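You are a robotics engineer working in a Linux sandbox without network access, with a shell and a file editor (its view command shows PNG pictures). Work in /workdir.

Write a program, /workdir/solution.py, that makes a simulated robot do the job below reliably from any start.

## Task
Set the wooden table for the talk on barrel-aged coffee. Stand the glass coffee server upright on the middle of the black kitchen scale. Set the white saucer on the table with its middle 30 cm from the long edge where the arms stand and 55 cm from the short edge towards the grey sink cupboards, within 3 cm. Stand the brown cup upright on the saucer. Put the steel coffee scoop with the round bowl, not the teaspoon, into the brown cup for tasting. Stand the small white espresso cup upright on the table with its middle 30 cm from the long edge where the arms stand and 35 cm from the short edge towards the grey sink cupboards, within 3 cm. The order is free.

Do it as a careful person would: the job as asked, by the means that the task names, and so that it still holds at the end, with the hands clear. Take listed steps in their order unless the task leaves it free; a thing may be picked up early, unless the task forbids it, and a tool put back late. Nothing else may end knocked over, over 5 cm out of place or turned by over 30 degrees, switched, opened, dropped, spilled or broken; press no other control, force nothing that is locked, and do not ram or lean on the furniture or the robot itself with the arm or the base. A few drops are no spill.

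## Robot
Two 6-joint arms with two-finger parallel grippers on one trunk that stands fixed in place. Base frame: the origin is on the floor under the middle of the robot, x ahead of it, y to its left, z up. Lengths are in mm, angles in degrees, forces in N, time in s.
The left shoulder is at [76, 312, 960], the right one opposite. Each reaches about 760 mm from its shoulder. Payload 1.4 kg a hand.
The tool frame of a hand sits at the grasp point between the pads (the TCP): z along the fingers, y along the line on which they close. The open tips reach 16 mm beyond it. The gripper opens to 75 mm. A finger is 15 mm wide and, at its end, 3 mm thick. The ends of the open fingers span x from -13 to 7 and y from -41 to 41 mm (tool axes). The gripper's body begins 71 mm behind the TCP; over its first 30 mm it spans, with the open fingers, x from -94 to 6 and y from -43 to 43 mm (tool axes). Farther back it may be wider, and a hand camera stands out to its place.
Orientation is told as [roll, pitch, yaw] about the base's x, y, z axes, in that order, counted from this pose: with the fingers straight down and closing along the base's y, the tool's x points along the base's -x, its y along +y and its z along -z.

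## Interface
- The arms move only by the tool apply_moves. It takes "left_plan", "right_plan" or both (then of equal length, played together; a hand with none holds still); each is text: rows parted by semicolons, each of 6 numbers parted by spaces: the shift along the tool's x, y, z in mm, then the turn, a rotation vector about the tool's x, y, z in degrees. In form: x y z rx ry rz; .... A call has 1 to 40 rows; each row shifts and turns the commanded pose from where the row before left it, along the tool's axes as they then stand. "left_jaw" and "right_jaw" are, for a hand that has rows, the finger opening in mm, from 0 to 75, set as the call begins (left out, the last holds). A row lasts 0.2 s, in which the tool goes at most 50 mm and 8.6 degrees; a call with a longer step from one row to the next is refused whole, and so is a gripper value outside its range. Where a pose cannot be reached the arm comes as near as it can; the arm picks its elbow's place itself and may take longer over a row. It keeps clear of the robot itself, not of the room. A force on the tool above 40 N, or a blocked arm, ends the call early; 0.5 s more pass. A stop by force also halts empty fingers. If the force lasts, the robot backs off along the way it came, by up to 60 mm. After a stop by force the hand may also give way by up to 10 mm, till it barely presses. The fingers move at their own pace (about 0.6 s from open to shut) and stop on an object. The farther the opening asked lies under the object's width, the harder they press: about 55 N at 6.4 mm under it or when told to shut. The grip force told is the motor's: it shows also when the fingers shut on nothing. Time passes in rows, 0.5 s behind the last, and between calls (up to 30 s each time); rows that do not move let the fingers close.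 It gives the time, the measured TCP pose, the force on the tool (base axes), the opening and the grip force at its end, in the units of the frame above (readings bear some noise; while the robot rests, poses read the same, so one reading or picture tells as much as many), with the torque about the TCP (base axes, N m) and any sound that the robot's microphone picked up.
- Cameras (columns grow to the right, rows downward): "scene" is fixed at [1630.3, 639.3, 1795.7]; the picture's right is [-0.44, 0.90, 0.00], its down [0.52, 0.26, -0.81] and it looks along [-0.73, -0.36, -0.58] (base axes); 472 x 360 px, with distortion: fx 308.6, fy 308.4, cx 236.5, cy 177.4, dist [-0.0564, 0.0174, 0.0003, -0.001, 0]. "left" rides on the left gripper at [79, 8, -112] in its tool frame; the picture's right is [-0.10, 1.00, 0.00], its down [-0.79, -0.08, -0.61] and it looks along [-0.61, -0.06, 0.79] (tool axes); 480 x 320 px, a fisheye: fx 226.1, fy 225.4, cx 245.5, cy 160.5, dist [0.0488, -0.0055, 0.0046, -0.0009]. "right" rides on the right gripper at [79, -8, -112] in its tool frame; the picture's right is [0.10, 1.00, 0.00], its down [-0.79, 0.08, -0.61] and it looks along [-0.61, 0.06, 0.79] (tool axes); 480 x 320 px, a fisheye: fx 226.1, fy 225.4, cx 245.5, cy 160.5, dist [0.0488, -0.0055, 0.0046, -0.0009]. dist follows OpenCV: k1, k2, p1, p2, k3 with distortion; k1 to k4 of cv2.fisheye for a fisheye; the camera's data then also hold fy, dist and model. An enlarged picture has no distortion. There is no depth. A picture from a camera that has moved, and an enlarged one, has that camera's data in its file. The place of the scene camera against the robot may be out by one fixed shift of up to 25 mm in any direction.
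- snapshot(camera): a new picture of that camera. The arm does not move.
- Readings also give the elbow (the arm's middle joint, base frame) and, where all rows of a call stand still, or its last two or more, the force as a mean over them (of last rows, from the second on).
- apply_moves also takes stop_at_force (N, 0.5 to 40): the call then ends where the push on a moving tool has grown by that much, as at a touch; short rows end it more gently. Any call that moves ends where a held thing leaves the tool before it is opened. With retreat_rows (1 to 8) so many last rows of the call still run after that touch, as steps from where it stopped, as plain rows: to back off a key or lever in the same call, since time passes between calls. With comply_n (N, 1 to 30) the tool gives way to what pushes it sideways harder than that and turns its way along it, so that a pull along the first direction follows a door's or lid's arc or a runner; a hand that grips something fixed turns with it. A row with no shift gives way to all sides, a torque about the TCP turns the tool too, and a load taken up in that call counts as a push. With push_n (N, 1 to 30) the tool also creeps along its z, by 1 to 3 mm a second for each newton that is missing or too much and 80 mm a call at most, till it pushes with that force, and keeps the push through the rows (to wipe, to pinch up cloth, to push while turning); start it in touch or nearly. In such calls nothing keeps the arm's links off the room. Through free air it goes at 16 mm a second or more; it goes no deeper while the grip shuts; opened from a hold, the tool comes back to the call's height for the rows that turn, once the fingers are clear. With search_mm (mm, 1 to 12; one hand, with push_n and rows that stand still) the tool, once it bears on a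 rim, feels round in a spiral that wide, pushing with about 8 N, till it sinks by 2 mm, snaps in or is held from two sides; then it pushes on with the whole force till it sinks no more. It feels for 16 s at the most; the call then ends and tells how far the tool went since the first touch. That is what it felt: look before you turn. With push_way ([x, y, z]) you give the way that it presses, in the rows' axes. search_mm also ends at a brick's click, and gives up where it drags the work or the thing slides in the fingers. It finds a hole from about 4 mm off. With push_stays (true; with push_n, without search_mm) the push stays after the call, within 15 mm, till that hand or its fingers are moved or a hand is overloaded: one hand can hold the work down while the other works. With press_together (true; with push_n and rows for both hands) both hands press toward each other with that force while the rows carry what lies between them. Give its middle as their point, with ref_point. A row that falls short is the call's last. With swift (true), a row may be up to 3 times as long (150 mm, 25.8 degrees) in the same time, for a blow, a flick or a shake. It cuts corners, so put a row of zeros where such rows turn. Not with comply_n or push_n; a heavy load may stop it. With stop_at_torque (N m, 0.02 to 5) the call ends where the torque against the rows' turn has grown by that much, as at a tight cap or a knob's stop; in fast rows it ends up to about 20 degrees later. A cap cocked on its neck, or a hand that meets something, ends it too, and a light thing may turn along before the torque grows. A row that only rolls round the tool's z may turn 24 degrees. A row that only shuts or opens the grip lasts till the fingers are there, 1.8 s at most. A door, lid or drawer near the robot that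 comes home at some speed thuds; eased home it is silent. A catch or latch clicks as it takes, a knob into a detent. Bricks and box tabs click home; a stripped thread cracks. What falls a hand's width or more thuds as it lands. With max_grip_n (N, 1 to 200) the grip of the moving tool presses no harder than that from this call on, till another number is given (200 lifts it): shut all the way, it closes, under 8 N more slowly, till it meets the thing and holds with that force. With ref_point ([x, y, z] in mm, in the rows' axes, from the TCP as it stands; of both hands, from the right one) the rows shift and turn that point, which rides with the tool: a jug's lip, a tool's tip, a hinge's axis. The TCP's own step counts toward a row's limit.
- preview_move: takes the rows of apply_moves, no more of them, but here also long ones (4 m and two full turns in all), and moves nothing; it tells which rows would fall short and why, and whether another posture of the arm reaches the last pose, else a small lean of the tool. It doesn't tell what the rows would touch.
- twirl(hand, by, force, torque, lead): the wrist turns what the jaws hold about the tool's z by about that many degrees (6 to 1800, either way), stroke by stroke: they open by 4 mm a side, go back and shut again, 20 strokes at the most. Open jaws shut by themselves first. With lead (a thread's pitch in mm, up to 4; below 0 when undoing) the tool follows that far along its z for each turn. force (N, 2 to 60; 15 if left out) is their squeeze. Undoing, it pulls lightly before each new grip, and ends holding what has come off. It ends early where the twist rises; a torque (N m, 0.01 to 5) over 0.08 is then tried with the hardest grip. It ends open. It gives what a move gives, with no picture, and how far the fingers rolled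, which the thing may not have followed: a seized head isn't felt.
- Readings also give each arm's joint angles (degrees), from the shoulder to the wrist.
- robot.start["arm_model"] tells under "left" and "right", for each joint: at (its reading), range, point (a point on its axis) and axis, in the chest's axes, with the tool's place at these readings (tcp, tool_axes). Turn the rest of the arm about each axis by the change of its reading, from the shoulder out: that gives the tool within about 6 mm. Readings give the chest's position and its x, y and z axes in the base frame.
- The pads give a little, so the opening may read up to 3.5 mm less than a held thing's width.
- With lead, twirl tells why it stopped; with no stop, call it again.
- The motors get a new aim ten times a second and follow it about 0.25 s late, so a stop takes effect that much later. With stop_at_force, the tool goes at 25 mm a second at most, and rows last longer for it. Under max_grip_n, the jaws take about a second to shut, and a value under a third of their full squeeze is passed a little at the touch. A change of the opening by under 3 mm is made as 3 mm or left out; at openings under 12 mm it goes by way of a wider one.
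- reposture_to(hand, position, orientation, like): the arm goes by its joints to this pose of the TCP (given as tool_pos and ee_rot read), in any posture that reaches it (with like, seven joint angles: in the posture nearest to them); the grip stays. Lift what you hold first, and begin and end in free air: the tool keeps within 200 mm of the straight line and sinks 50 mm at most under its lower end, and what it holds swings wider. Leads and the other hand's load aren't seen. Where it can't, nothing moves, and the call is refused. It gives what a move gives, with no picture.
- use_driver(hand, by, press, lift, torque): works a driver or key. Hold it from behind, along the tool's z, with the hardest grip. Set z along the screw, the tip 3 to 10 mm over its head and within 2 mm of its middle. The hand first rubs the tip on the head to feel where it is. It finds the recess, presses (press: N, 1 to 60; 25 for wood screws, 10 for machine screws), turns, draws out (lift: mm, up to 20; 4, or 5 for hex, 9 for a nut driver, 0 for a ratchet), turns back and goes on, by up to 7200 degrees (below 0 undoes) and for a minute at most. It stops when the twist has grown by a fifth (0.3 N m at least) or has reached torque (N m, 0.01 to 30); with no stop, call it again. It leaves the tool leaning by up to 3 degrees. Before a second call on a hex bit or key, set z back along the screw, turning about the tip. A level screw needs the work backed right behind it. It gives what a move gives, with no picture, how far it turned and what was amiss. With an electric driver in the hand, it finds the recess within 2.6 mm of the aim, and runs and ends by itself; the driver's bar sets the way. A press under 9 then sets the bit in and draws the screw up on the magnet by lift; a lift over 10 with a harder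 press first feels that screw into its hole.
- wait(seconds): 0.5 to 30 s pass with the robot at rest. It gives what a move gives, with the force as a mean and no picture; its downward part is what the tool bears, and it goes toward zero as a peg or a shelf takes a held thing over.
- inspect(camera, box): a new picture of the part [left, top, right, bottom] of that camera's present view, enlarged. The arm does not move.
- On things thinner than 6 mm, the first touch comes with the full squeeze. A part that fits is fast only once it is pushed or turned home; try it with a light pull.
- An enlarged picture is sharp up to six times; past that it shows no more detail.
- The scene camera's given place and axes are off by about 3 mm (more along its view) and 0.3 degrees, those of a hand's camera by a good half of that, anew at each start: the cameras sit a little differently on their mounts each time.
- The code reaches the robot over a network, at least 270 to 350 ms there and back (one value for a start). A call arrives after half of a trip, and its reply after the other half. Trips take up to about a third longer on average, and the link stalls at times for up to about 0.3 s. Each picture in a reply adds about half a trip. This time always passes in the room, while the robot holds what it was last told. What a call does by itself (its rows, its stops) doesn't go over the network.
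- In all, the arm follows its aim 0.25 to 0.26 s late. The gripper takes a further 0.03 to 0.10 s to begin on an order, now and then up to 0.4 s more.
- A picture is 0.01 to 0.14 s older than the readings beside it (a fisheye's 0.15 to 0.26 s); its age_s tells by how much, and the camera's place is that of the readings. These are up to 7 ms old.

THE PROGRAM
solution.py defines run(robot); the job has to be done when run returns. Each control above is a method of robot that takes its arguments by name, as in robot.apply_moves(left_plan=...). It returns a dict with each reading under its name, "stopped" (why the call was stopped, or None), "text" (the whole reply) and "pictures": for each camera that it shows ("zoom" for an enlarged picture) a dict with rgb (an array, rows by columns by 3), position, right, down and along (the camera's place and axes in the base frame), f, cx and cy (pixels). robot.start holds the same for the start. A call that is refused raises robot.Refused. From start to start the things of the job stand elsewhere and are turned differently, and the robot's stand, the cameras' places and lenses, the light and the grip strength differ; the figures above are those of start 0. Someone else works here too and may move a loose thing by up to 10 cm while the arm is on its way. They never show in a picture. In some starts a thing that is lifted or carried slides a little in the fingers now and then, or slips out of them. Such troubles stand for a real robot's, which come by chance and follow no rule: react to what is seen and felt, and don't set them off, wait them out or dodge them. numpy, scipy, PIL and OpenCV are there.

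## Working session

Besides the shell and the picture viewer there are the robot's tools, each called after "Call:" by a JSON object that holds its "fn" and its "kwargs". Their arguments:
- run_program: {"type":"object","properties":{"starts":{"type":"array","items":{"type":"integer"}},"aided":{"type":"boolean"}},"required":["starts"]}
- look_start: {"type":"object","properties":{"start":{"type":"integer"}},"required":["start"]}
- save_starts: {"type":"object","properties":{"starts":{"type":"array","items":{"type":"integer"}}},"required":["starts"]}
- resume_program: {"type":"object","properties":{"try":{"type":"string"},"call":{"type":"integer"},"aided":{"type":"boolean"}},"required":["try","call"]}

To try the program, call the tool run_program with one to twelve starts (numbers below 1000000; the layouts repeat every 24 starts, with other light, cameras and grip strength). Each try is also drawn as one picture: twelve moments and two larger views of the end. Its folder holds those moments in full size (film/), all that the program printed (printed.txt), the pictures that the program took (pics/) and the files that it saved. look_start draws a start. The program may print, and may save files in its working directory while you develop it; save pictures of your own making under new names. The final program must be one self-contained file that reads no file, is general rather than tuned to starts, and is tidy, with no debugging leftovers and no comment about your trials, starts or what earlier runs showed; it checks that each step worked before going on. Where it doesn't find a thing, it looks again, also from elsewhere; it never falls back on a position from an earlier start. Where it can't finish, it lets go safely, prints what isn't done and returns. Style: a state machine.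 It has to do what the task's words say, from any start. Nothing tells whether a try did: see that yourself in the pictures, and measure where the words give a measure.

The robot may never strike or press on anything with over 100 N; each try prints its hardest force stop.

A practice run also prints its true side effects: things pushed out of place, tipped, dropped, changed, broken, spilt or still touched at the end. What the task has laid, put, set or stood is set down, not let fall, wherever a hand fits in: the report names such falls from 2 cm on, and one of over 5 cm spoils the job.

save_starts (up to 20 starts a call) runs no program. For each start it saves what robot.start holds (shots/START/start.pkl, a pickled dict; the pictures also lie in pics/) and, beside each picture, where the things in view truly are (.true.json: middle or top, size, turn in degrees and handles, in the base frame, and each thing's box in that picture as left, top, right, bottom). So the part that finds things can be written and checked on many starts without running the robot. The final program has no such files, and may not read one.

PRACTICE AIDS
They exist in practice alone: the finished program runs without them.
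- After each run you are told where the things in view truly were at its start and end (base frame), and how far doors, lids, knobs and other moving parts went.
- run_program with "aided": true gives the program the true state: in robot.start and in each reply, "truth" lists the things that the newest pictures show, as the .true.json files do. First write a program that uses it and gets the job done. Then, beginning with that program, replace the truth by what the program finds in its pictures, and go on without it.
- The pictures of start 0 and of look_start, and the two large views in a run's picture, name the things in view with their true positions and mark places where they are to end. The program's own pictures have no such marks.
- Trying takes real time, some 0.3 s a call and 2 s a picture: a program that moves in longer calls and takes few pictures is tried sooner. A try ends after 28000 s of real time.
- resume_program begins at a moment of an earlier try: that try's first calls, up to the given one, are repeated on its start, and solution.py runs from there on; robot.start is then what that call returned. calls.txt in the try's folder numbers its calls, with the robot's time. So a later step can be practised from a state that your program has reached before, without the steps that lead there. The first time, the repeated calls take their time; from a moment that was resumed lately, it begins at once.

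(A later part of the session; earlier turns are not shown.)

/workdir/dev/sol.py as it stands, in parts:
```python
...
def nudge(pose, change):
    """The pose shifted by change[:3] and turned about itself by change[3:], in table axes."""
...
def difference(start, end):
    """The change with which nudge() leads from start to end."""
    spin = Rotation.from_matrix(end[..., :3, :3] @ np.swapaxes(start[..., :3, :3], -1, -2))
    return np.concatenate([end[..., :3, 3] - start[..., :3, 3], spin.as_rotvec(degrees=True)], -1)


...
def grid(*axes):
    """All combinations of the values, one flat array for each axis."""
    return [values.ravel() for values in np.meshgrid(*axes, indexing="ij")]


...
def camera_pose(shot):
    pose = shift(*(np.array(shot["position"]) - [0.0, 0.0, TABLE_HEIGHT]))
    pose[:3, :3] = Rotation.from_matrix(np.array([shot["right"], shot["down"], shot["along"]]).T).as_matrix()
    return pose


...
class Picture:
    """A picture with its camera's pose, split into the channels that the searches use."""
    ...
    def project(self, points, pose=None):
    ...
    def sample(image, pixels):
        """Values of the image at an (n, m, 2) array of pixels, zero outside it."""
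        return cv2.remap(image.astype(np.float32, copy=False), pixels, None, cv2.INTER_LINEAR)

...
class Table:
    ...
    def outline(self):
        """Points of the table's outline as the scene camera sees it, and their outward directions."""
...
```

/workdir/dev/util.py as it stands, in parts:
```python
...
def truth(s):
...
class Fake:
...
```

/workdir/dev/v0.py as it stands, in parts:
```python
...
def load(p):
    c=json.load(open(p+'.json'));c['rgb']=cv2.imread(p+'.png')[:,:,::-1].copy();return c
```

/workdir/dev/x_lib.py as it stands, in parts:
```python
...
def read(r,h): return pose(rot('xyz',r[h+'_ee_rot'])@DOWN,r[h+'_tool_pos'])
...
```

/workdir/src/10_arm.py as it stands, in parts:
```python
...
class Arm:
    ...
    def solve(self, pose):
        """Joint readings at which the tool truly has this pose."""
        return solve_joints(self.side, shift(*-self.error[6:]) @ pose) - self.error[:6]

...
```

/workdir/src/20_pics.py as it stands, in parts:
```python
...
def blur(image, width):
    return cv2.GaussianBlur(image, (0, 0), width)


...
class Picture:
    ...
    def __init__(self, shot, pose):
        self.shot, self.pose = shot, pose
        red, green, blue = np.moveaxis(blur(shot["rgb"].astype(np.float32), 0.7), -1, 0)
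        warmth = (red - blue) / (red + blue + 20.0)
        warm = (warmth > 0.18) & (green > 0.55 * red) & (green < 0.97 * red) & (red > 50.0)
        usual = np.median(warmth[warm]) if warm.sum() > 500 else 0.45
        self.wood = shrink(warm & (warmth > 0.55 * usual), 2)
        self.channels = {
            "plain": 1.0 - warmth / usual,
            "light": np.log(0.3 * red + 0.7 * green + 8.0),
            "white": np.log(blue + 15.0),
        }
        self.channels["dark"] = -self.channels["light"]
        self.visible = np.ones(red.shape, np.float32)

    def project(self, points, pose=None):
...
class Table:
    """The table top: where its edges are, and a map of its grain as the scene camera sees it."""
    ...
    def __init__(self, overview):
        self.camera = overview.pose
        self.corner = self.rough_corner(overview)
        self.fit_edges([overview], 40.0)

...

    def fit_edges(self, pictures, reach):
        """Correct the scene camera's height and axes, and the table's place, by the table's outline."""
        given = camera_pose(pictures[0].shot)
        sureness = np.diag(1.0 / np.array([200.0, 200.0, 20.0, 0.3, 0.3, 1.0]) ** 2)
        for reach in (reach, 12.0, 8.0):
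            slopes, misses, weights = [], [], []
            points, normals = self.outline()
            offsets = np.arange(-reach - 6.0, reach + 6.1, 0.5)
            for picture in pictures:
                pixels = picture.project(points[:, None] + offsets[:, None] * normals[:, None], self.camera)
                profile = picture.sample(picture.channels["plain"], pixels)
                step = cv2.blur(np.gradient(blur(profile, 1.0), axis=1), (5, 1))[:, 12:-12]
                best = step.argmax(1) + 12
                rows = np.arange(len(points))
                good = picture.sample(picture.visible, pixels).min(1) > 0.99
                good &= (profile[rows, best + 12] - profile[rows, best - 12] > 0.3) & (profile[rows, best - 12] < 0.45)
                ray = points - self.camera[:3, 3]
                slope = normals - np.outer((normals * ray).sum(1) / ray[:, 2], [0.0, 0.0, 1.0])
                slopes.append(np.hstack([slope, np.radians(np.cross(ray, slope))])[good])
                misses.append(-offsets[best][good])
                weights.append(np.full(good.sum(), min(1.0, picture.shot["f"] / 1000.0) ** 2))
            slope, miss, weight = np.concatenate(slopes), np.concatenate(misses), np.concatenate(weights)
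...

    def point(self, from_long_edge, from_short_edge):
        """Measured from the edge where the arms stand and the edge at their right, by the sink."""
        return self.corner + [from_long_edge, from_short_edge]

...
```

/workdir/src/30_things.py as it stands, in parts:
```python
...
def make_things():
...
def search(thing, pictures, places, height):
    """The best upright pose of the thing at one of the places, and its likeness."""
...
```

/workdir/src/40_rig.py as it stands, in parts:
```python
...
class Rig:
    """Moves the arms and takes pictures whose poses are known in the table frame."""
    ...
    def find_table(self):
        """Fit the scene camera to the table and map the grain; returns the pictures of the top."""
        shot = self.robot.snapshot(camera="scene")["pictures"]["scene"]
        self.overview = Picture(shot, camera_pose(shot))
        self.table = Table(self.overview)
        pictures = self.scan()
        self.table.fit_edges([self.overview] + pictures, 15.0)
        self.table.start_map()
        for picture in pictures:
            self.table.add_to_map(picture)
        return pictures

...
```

```bash
cd /workdir && cat dev/build.sh dev/util.py dev/t6.py dev/x4.py dev/mont.py
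```

```text
cd /workdir; cat src/*.py > ${1:-dev/sol.py}
import sys;sys.path.insert(0,'/workdir/dev')
from sol import *
import pickle,json,glob,time
np.set_printoptions(precision=1,suppress=True,linewidth=170)
def truth(s):
    th={}
    for c in ['scene','left','right']:
        for t in json.load(open(f'/workdir/shots/{s%24}/pics/000_{c}.true.json'))['things']: th.setdefault(t['name'],t)
    o={}
    def P(n,off,dy):
        t=th[n];c=t.get('centre',t.get('top'));return shift(c[0],c[1])@turn('z',t['yaw']+dy)@shift(off)
    o['saucer']=P('saucer',0,0);o['brown cup']=P('coffee cup',-13,180);o['espresso cup']=P('espresso cup',-10,180)
    o['server']=P('coffee server',-11.2,180);o['scoop']=P('coffee scoop',-53.5,0);o['scale']=P('kitchen scale pan',-18,90)
    return o,np.array(th['tasting table']['top'][:2])-[500,600]
class Fake:
    def __init__(s,d): s.d=d;s.start=d['start'];s.tiles=list(d['tiles']);s.hands=list(d['hands'])
    def snapshot(s,camera): return {'pictures':{camera:s.d['over'] if camera=='scene' else s.hands.pop(0)[1]}}
def replay(f):
    d=pickle.load(open(f,'rb'));rig=Rig(Fake(d))
    def scan(): return [Picture(t,rig.table.camera) for t in d['tiles']]
    rig.scan=scan;tiles=rig.find_table();hands=[rig.look(rig.arms[k%2]) for k in range(4)]
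    return rig,tiles,hands
def draw(p,things,gamma=.8):
    im=(255*(p.shot['rgb']/255.)**gamma).astype(np.uint8).copy()
    for t,T in things:
        pts=[ring(r,z,AROUND) for r,z in t.discs[-1:]]+([t.handle[0]] if t.handle else [])+([oblong(110,85,18,0)] if t.faces else [])
        for u,v in p.project(apply(T,np.vstack(pts))):
            if abs(u)<2000 and abs(v)<2000: cv2.circle(im,(int(round(u)),int(round(v))),1,(0,255,0),-1)
    c,_=cv2.findContours((p.visible<.5).astype(np.uint8),cv2.RETR_LIST,cv2.CHAIN_APPROX_NONE);cv2.drawContours(im,c,-1,(255,0,255),1)
    return im
def sheet(ims,n,f='/workdir/dev/m.png',k=1.):
    h=max(i.shape[0] for i in ims);w=max(i.shape[1] for i in ims);M=np.zeros(((len(ims)+n-1)//n*h,n*w,3),np.uint8)
    for j,i in enumerate(ims): M[j//n*h:j//n*h+i.shape[0],j%n*w:j%n*w+i.shape[1]]=i
    cv2.imwrite(f,cv2.resize(M,None,fx=k,fy=k,interpolation=cv2.INTER_AREA)[:,:,::-1])
from util import *
for f in sorted(glob.glob('runs/*/survey.pkl')):
    s=int(f.split('start')[1].split('/')[0]);rig,tiles,hands=replay(f);tr,corner=truth(s)
    off=rig.table.corner-corner;print('start',s,'dz',difference(camera_pose(rig.overview.shot),rig.table.camera)[2:],[p.located for p in hands])
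    x,y=grid(np.arange(15,620,6.),np.arange(15,1190,6.));places=np.stack([x,y],-1)+rig.table.corner
    found=[]
    for t in make_things():
        line='  %-13s'%t.name
        for pics in (tiles,hands,tiles+hands):
            t0=time.time();T=tr[t.name]
            pl=places[norm(places-T[:2,3])<130] if len(sys.argv)<2 else places
            P,sc=search(t,pics,pl,0.)
            line+=' | %s %4.0f s=%.2f t=%.1f'%(P[:2,3]-off-T[:2,3],wrap(heading(P[:,0])-heading(T[:,0])),sc,time.time()-t0)
        print(line);found.append((t,P))
    if s==15: sheet([draw(p,found) for p in hands+tiles[:5]],3)
def run(robot):
    import pickle
    rig=Rig(robot);L,R=rig.arms
    def rise(arm):
        p=arm.pose();w=[arm.solve(shift(z=dz)@p) for dz in np.linspace(0,max(0,125-p[2,3]),4)[1:]]
        return np.array(w+[w[-1]-[0,20,0,0,0,0]])
    rig.move({a:np.vstack([rise(a),[75*a.side,-30,30,50,0,0]]) for a in rig.arms})
    pics=rig.find_table()
    out={'over':rig.overview.shot,'tiles':[p.shot for p in pics],'hands':[],'start':robot.start}
    print(rig.table.corner,difference(camera_pose(rig.overview.shot),rig.table.camera).round(2),len(pics))
    for az in((10,38),(-38,-10)):
        rig.move({a:np.array([[z,-8,-4,78,0,0.]]) for a,z in zip(rig.arms,az)})
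        for a in rig.arms:
            p=rig.look(a);out['hands'].append((a.hand,p.shot,a.gap));print(a.hand,p.located,a.error.round(1))
    pickle.dump(out,open('survey.pkl','wb'))
import sys, cv2, numpy as np
out=sys.argv[1]; n=int(sys.argv[2]); fs=sys.argv[3:]
ims=[cv2.imread(f) for f in fs]
h=max(i.shape[0] for i in ims); w=max(i.shape[1] for i in ims)
rows=(len(ims)+n-1)//n
M=np.zeros((rows*h,n*w,3),np.uint8)
for k,i in enumerate(ims):
    i=i.copy(); cv2.putText(i,fs[k].split('/')[-1],(3,12),0,0.4,(0,255,0),1)
    M[k//n*h:k//n*h+i.shape[0],k%n*w:k%n*w+i.shape[1]]=i
cv2.imwrite(out,M)
```

```bash
cd /workdir && ls start0/pics shots/0/pics && cat shots/0/pics/000_scene.true.json | python3 -c "
import json,sys
d=json.load(sys.stdin)
for k,v in d.items():
    if k!='things': print(k,v)
for t in d['things']: print(t)
" ; nproc; free -g; cat runs/007_start0/calls.txt | head -30
```

```text
shots/0/pics:
000_left.json
000_left.png
000_left.true.json
000_right.json
000_right.png
000_right.true.json
000_scene.json
000_scene.png
000_scene.true.json

start0/pics:
000_left.json
000_left.png
000_right.json
000_right.png
000_scene.json
000_scene.png
time_s 0.0
{'name': 'coffee server', 'centre': [457.0, 378.0, 960.0], 'size': [147.0, 124.0, 119.0], 'yaw': 91.0, 'tilt': 0, 'foot_top_z': [900.0, 1019.0], 'handles': [[458.0, 312.0, 970.0]], 'box': [283, 159, 313, 193]}
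{'name': 'kitchen scale pan', 'top': [638.0, 556.0, 918.0], 'size': [146.0, 140.0], 'yaw': -90.0}
{'name': 'saucer', 'centre': [687.0, 304.0, 910.0], 'size': [150.0, 148.0, 20.0], 'yaw': -152.0, 'tilt': 0, 'foot_top_z': [900.0, 920.0], 'box': [247, 195, 282, 218]}
{'name': 'tasting table', 'top': [800.0, 325.0, 900.0], 'size': [1165.0, 960.0], 'yaw': -90.0}
{'name': 'coffee cup', 'centre': [384.0, 213.0, 929.0], 'size': [125.0, 99.0, 59.0], 'yaw': -113.0, 'tilt': 0, 'foot_top_z': [900.0, 959.0], 'handles': [[406.0, 266.0, 934.0]], 'box': [259, 153, 280, 171]}
{'name': 'espresso cup', 'centre': [467.0, 3.0, 922.0], 'size': [93.0, 73.0, 44.0], 'yaw': 54.0, 'tilt': 0, 'foot_top_z': [900.0, 944.0], 'handles': [[442.0, -31.0, 925.0]], 'box': [220, 158, 234, 170]}
{'name': 'coffee scoop', 'centre': [392.0, 571.0, 912.0], 'size': [147.0, 40.0, 25.0], 'yaw': -85.0, 'tilt': 1, 'foot_top_z': [898.0, 925.0], 'box': [325, 183, 357, 193]}
{'name': 'server lid', 'centre': [457.0, 389.0, 1017.0], 'size': [79.0, 79.0, 22.0], 'yaw': 91.0, 'tilt': 0, 'foot_top_z': [1006.0, 1028.0], 'box': [294, 161, 311, 171]}
{'name': 'kitchen scale', 'centre': [620.0, 556.0, 909.0], 'size': [170.0, 220.0, 18.0], 'yaw': -90.0, 'tilt': 0, 'foot_top_z': [900.0, 918.0], 'box': [300, 195, 351, 238]}
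2
               total        used        free      shared  buff/cache   available
Mem:               3           0           3           0           0           3
Swap:              0           0           0
1 1.5 s apply_moves
2 1.9 s snapshot
3 2.4 s inspect
4 2.9 s inspect
5 3.4 s inspect
6 3.9 s inspect
7 4.4 s inspect
8 5.0 s inspect
9 5.4 s inspect
10 6.0 s inspect
11 7.6 s apply_moves
12 7.9 s snapshot
13 9.0 s snapshot
14 10.7 s apply_moves
15 11.1 s snapshot
16 11.8 s snapshot
```

View /workdir/start0/pics/000_scene.png

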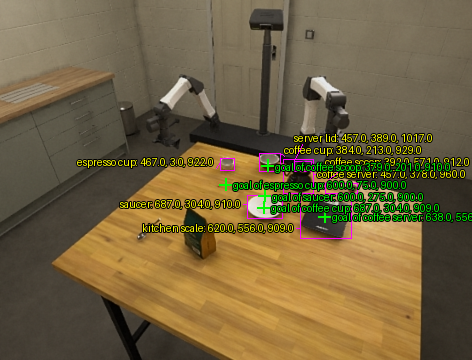

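View /workdir/dev/m.png

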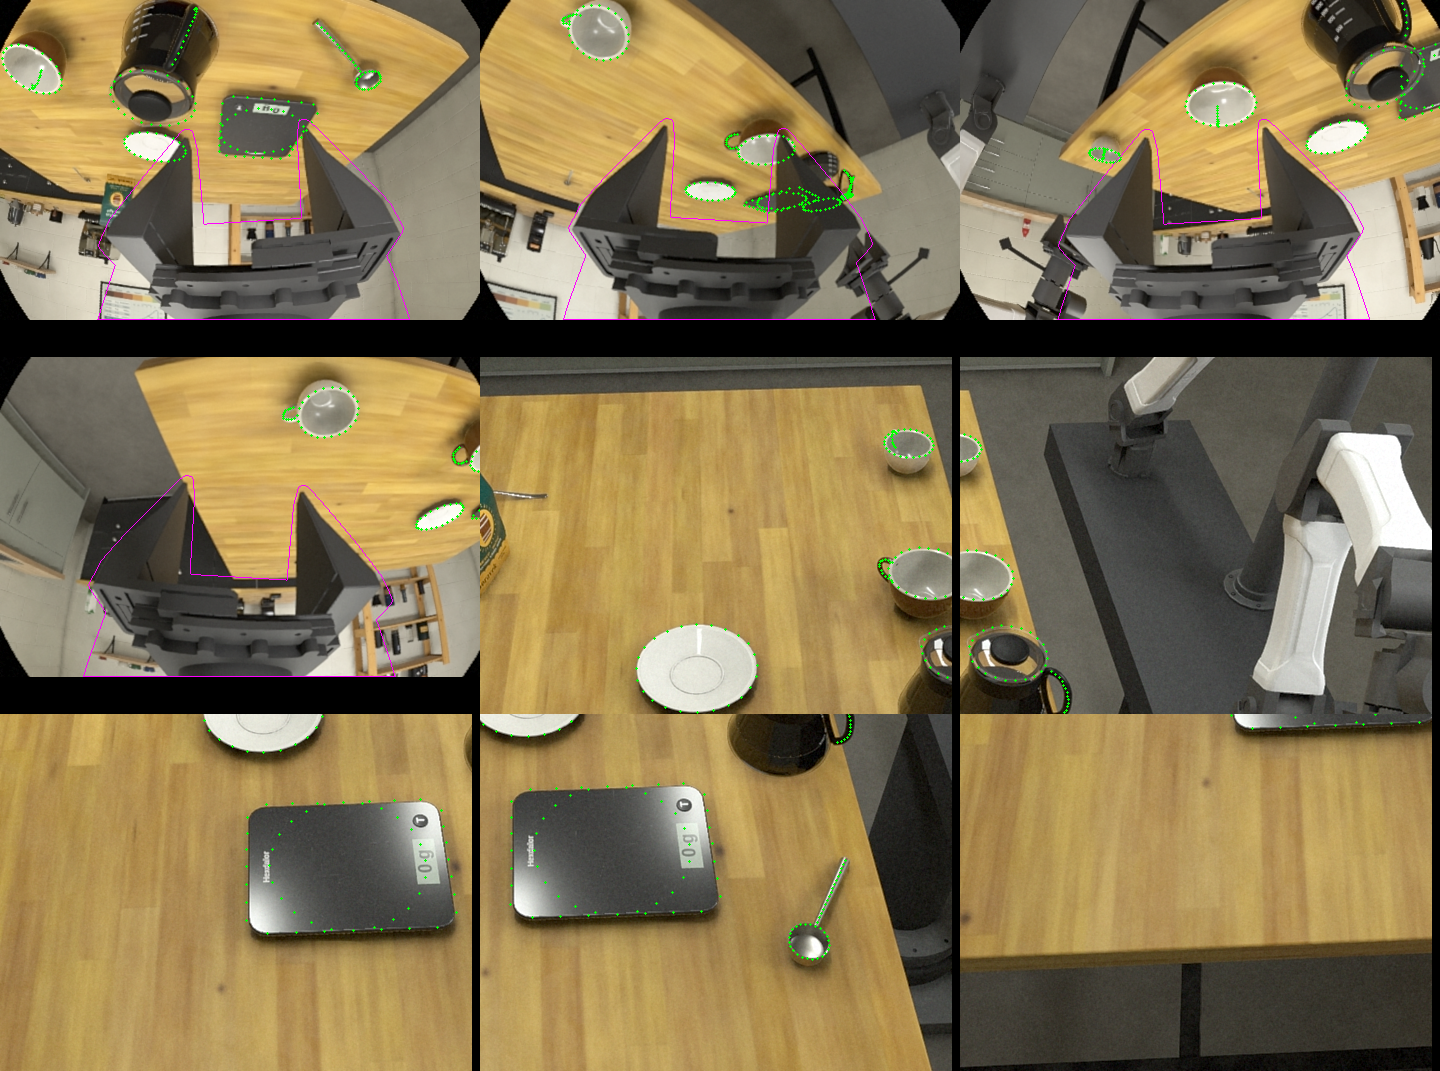

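```bash
cd /workdir && bash dev/build.sh && cat > dev/t7.py <<'E'
from util import *
for f in sorted(glob.glob('runs/*/survey.pkl')):
    s=int(f.split('start')[1].split('/')[0]);d=pickle.load(open(f,'rb'));rig=Rig(Fake(d))
    rig.scan=lambda:[Picture(t,rig.table.camera) for t in d['tiles']]
    tiles=rig.find_table();tr,corner=truth(s);tb=rig.table
    A=[];B=[]
    for t in make_things():
        if t.name in('server','scoop'):continue
        T=tr[t.name];x,y=grid(np.arange(-40,41,4.),np.arange(-40,41,4.))
        P,sc=search(t,tiles,np.stack([x,y],-1)+T[:2,3],0.)
        if sc>.55:A.append(P[:2,3]);B.append(T[:2,3])
    A=np.array(A);B=np.array(B);a=(A-A.mean(0))@[1,1j];b=(B-B.mean(0))@[1,1j];k=(a*b.conj()).sum()/(abs(b)**2).sum()
    pts,nor=tb.outline();offs=np.arange(-15,15.1,.5);res=[[] for _ in range(4)]
    for p in [rig.overview]+tiles:
        px=p.project(pts[:,None]+offs[:,None]*nor[:,None]);rgb=p.shot['rgb'].astype(np.float32)
        pr=p.sample(rgb[...,0]-rgb[...,2],px);ok=p.sample(p.visible,px).min(1)>.99
        for i in np.nonzero(ok)[0]:
            hi,lo=pr[i,:12].mean(),pr[i,-12:].mean()
            if hi-lo>40 and p is not rig.overview: res[i//60].append(offs[0]+.5*((pr[i]-lo)/(hi-lo)).sum())
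    print(s,'dz',difference(camera_pose(rig.overview.shot),tb.camera)[2:].round(2),'corner off',tb.corner-corner,'scale %.4f rot %.2f n=%d'%(abs(k),np.degrees(np.angle(k)),len(a)),'edges',[(len(r),round(float(np.median(r)),1)) if r else None for r in res],tb.camera[:3,3])
E
python3 dev/t7.py
```

```text
0 dz [-13.4  -0.2  -0.1   0.1] corner off [-2.3 -2.3] scale 0.9902 rot 0.26 n=4 edges [(103, -4.0), None, (50, -2.3), (88, -1.1)] [1630.3  639.3  882.3]
1 dz [-13.7  -0.2  -0.    0.4] corner off [ 0.6 -3. ] scale 0.9964 rot 0.18 n=4 edges [(77, -2.9), None, (41, -3.2), (77, -3.0)] [1393.9 -875.4  972.1]
10 dz [ 4.5  0.6  0.3 -0.3] corner off [ 0.3 16.3] scale 0.9974 rot -0.32 n=4 edges [(65, -3.1), (18, -3.6), (80, -3.0), (49, -4.0)] [147.7 768.1 988.7]
13 dz [-14.4   0.1   0.1  -0.1] corner off [-1.6 16.1] scale 0.9947 rot -0.16 n=4 edges [(81, -2.2), (26, -4.3), (49, -2.6), (56, -1.4)] [-162.   825.5 1309. ]
15 dz [-28.4  -0.5  -0.3   0.2] corner off [11.3 -7.4] scale 0.9919 rot 0.07 n=4 edges [(65, -1.3), None, (46, -3.4), (42, -2.9)] [ 661.2 1098.2  979.8]
17 dz [-20.9  -0.2  -0.4  -0.1] corner off [13.5  8.7] scale 0.9884 rot 0.38 n=4 edges [(97, -4.2), None, (51, -2.2), (60, -1.2)] [1661.1  445.2  901.8]
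2 dz [-19.6  -0.1   0.1  -0.2] corner off [ 12.8 -12.1] scale 0.9935 rot 0.09 n=4 edges [(88, -2.4), None, (46, -1.9), (72, -3.7)] [1054.9 -727.2  935.1]
7 dz [-7.   0.  -0.2  0. ] corner off [  2.3 -11.3] scale 0.9957 rot -0.02 n=4 edges [(83, -1.8), (10, -1.5), (92, -3.9), (84, -2.0)] [ 106.5 -970.3  802.1]
```

```bash
cd /workdir && python3 - <<'E'
import re
s=open('src/20_pics.py').read()
s=s.replace('''        self.channels["dark"] = -self.channels["light"]
''','''        self.channels["dark"] = -self.channels["light"]
        self.channels["cool"] = blue - red
''')
s=s.replace('''                step = cv2.blur(np.gradient(blur(profile, 1.0), axis=1), (5, 1))[:, 12:-12]
                best = step.argmax(1) + 12
''','''                step = np.gradient(blur(picture.sample(picture.channels["cool"], pixels), 1.0), axis=1)
                best = cv2.blur(step, (5, 1))[:, 12:-12].argmax(1) + 12
''')
open('src/20_pics.py','w').write(s)
E
bash dev/build.sh; python3 dev/t7.py; ls runs/004_start14/pics runs/005_start14/pics | head -80
```

```text
0 dz [-11.9  -0.2  -0.    0.1] corner off [-4.1 -2.9] scale 0.9949 rot 0.17 n=4 edges [(105, 0.2), None, (50, 0.3), (88, 0.4)] [1630.3  639.3  883.8]
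1 dz [5.3 1.5 0.2 0.3] corner off [-13.2  32.3] scale nan rot nan n=1 edges [(22, -0.9), None, (42, -2.0), None] [1393.9 -875.4  991.1]
10 dz [-7.5 -0.2  0.4 -0.3] corner off [-0.3 -4.6] scale 1.0045 rot 0.00 n=4 edges [(66, -1.8), (18, 0.5), (81, 0.5), (48, 2.8)] [147.7 768.1 976.7]
13 dz [-9.7  0.2 -0.1 -0.1] corner off [ 6.6 17.5] scale 0.9983 rot -0.18 n=4 edges [(81, -0.3), (28, -0.0), (49, 0.4), (56, 0.1)] [-162.   825.5 1313.7]
15 dz [-13.5  -0.2  -0.2   0. ] corner off [ 5.8 -6. ] scale 0.9981 rot -0.08 n=4 edges [(66, 0.4), None, (46, 0.5), (43, -2.7)] [ 661.2 1098.2  994.7]
17 dz [-20.9  -0.2  -0.3  -0.1] corner off [10.5  6.5] scale 0.9938 rot 0.35 n=4 edges [(97, 0.0), None, (51, 0.3), (60, 0.4)] [1661.1  445.2  901.8]
2 dz [-14.3  -0.1   0.1  -0.1] corner off [  9.1 -10.4] scale 0.9991 rot 0.11 n=4 edges [(87, 0.3), None, (46, -1.5), (72, 0.5)] [1054.9 -727.2  940.4]
7 dz [-5.1  0.  -0.2  0.1] corner off [ 4.5 -9.9] scale 0.9991 rot -0.03 n=4 edges [(85, -0.9), (10, -0.1), (92, -3.4), (85, 0.2)] [ 106.5 -970.3  804. ]
runs/004_start14/pics:
000_left.json
000_left.png
000_right.json
000_right.png
000_scene.json
000_scene.png
008_left.json
008_left.png
011_left.json
011_left.png
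013_left.json
013_left.png
015_left.json
015_left.png
018_left.json
018_left.png
021_left.json
021_left.png
023_left.json
023_left.png
026_left.json
026_left.png
028_right.json
028_right.png
030_right.json
030_right.png
033_right.json
033_right.png
035_right.json
035_right.png
038_right.json
038_right.png
041_right.json
041_right.png
043_right.json
043_right.png
046_right.json
046_right.png
047_zoom.json
047_zoom.png
048_zoom.json
048_zoom.png
049_zoom.json
049_zoom.png
050_zoom.json
050_zoom.png
051_zoom.json
051_zoom.png
052_zoom.json
052_zoom.png
053_zoom.json
053_zoom.png
054_zoom.json
054_zoom.png
055_zoom.json
055_zoom.png
056_zoom.json
056_zoom.png
058_zoom.json
058_zoom.png
059_zoom.json
059_zoom.png
060_zoom.json
060_zoom.png
061_zoom.json
061_zoom.png
062_zoom.json
062_zoom.png
063_zoom.json
063_zoom.png

runs/005_start14/pics:
000_left.json
000_left.png
000_right.json
000_right.png
000_scene.json
000_scene.png
006_left.json/workdir/dev/t7.py:12: RuntimeWarning: invalid value encountered in scalar divide
  A=np.array(A);B=np.array(B);a=(A-A.mean(0))@[1,1j];b=(B-B.mean(0))@[1,1j];k=(a*b.conj()).sum()/(abs(b)**2).sum()
```

```bash
cd /workdir && python3 - <<'E'
s=open('src/20_pics.py').read()
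a=s.index('    def fit_edges(');b=s.index('    def point(')
s=s[:a]+'''    def edge_misses(self, picture, points, normals, reach):
        """How far outside the points the wood ends in this picture, and where that is plain to see."""
        offsets = np.arange(-reach - 8.0, reach + 8.1, 0.5)
        pixels = picture.project(points[:, None] + offsets[:, None] * normals[:, None], self.camera)
        plain, cool = (picture.sample(picture.channels[name], pixels) for name in ("plain", "cool"))
        rough = cv2.blur(np.gradient(plain, axis=1), (9, 1))[:, 16:-16].argmax(1) + 16
        window = np.arange(len(points))[:, None], rough[:, None] + np.arange(-16, 17)
        plain, rise = plain[window], np.gradient(cool, axis=1)[window].clip(0.0) ** 2 + 1e-9
        good = (picture.sample(picture.visible, pixels).min(1) > 0.99) & (plain[:, 0] < 0.45)
        return (rise * offsets[window[1]]).sum(1) / rise.sum(1), good & (plain[:, -1] - plain[:, 0] > 0.3)

    def fit_edges(self, pictures):
        """Correct the scene camera's height and axes, and the table's place, by the table's outline."""
        given = camera_pose(pictures[0].shot)
        sureness = np.diag(1.0 / np.array([200.0, 200.0, 5.0, 0.07, 0.07, 0.2]) ** 2)
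        for reach in (40.0, 25.0, 12.0, 8.0):
            points, normals = self.outline()
            ray = points - self.camera[:3, 3]
            slope = normals - np.outer((normals * ray).sum(1) / ray[:, 2], [0.0, 0.0, 1.0])
            slope = np.tile(np.hstack([slope, np.radians(np.cross(ray, slope))]), (len(pictures), 1))
            miss, good = np.hstack([self.edge_misses(picture, points, normals, reach) for picture in pictures])
            weight = good * np.repeat([min(1.0, picture.shot["f"] / 1000.0) for picture in pictures], len(points))
            change = np.zeros(6)
            for width in (20.0, 10.0, 5.0, 3.0, 2.0, 2.0):
                trusted = slope.T * weight / (1.0 + ((miss + slope @ change) / width) ** 2) ** 2
                change = -np.linalg.solve(trusted @ slope + sureness,
                                          trusted @ miss + sureness @ difference(given, self.camera))
            self.corner = self.corner - change[:2]
            self.camera = nudge(self.camera, np.r_[0.0, 0.0, change[2:]])
        for picture in pictures:
            picture.pose = self.camera

'''+s[b:]
s=s.replace("self.fit_edges([overview], 40.0)","self.fit_edges([overview])")
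open('src/20_pics.py','w').write(s)
s=open('src/40_rig.py').read()
s=s.replace("self.table.fit_edges([self.overview] + pictures, 15.0)","self.table.fit_edges([self.overview] + pictures)")
open('src/40_rig.py','w').write(s)
E
bash dev/build.sh; python3 dev/t7.py; cat > dev/t8.py <<'E'
from util import *
for s in range(24):
    st=pickle.load(open(f'shots/{s}/start.pkl','rb'));sh=st['pictures']['scene'];p=Picture(sh,camera_pose(sh));tb=Table(p)
    print(s,tb.corner-truth(s)[1],difference(camera_pose(sh),tb.camera)[2:].round(2).tolist())
E
python3 dev/t8.py
```

```text
0 dz [-12.9  -0.2   0.1   0.1] corner off [-7.2 -1.9] scale 0.9953 rot 0.17 n=4 edges [(105, -0.4), None, (50, 0.4), (88, 0.4)] [1630.3  639.3  882.8]
1 dz [-8.8 -0.2  0.1  0.4] corner off [-5.1 -1. ] scale 1.0023 rot 0.17 n=4 edges [(80, 0.1), None, (43, -0.4), (77, 0.2)] [1393.9 -875.4  977. ]
10 dz [-2.2  0.1  0.3 -0.3] corner off [3.  3.5] scale 1.0024 rot -0.16 n=4 edges [(65, -0.9), (18, 0.1), (81, 0.1), (49, 0.1)] [147.7 768.1 982. ]
13 dz [-10.7   0.1  -0.1  -0.1] corner off [ 6.2 16.4] scale 0.9981 rot -0.16 n=4 edges [(81, -0.4), (28, -0.2), (49, 0.3), (56, 0.1)] [-162.   825.5 1312.7]
15 dz [-18.   -0.3  -0.1   0.1] corner off [ 6.1 -6.8] scale 0.9977 rot -0.02 n=4 edges [(66, 0.4), None, (46, -0.3), (43, -2.8)] [ 661.2 1098.2  990.2]
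17 dz [-23.6  -0.2  -0.1  -0.1] corner off [5.6 7.1] scale 0.9957 rot 0.33 n=4 edges [(95, -0.7), None, (51, 0.3), (61, 0.4)] [1661.1  445.2  899.1]
2 dz [-12.8  -0.2   0.1  -0.1] corner off [  8.3 -11. ] scale 0.9992 rot 0.08 n=4 edges [(88, 0.2), None, (47, -1.5), (72, -0.1)] [1054.9 -727.2  941.8]
7 dz [-4.4  0.  -0.2  0.1] corner off [ 3.9 -8.2] scale 0.9997 rot 0.01 n=4 edges [(85, -1.0), (10, -0.1), (92, -2.5), (85, 0.1)] [ 106.5 -970.3  804.7]
0 [-3.3  0.4] [-11.24, 0.02, -0.33, 0.05]
1 [ 0.3 -2.6] [-17.01, -0.2, -0.14, 0.23]
2 [ 10.3 -14.4] [-18.88, -0.31, -0.02, -0.22]
3 [14.4 -6.9] [-21.2, -0.14, -0.19, 0.24]
4 [ 0.9 -6.4] [-12.55, -0.11, -0.17, 0.04]
5 [ 5.3 -9.3] [-24.89, -0.11, -0.2, 0.17]
6 [-0.5  5.3] [-3.38, -0.06, 0.12, -0.07]
7 [-0.6 -8.8] [-8.86, 0.03, -0.1, 0.14]
8 [ 6.2 13.6] [-16.96, 0.11, -0.07, -0.25]
9 [-8.2 -7.6] [-25.38, -0.2, -0.1, -0.08]
10 [-2.2  4.9] [-17.2, 0.01, 0.37, -0.38]
11 [-2.9  1.7] [-22.99, -0.15, -0.1, 0.0]
12 [-0.9  1.6] [-5.94, -0.31, -0.1, -0.01]
13 [-5.5 17.3] [-15.49, 0.12, 0.26, -0.21]
14 [ 7.5 11.2] [-15.52, 0.27, 0.12, -0.11]
15 [ 2.3 -3. ] [-13.66, 0.09, -0.08, -0.07]
16 [-0.4 -9.1] [-18.04, -0.28, -0.05, -0.09]
17 [10.1 10.3] [-20.83, 0.05, -0.54, -0.11]
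18 [ 13.9 -13. ] [-14.28, 0.09, -0.17, -0.13]
19 [ 1.1 -6.6] [-8.89, -0.17, 0.05, 0.2]
20 [-0.3 -2.2] [-26.11, 0.27, -0.0, 0.05]
21 [-1.6 -6.2] [-27.84, -0.12, -0.04, -0.07]
22 [-4.6  1.7] [-16.56, -0.27, -0.17, -0.27]
23 [1.3 0.8] [-10.7, -0.38, -0.13, -0.18]
```

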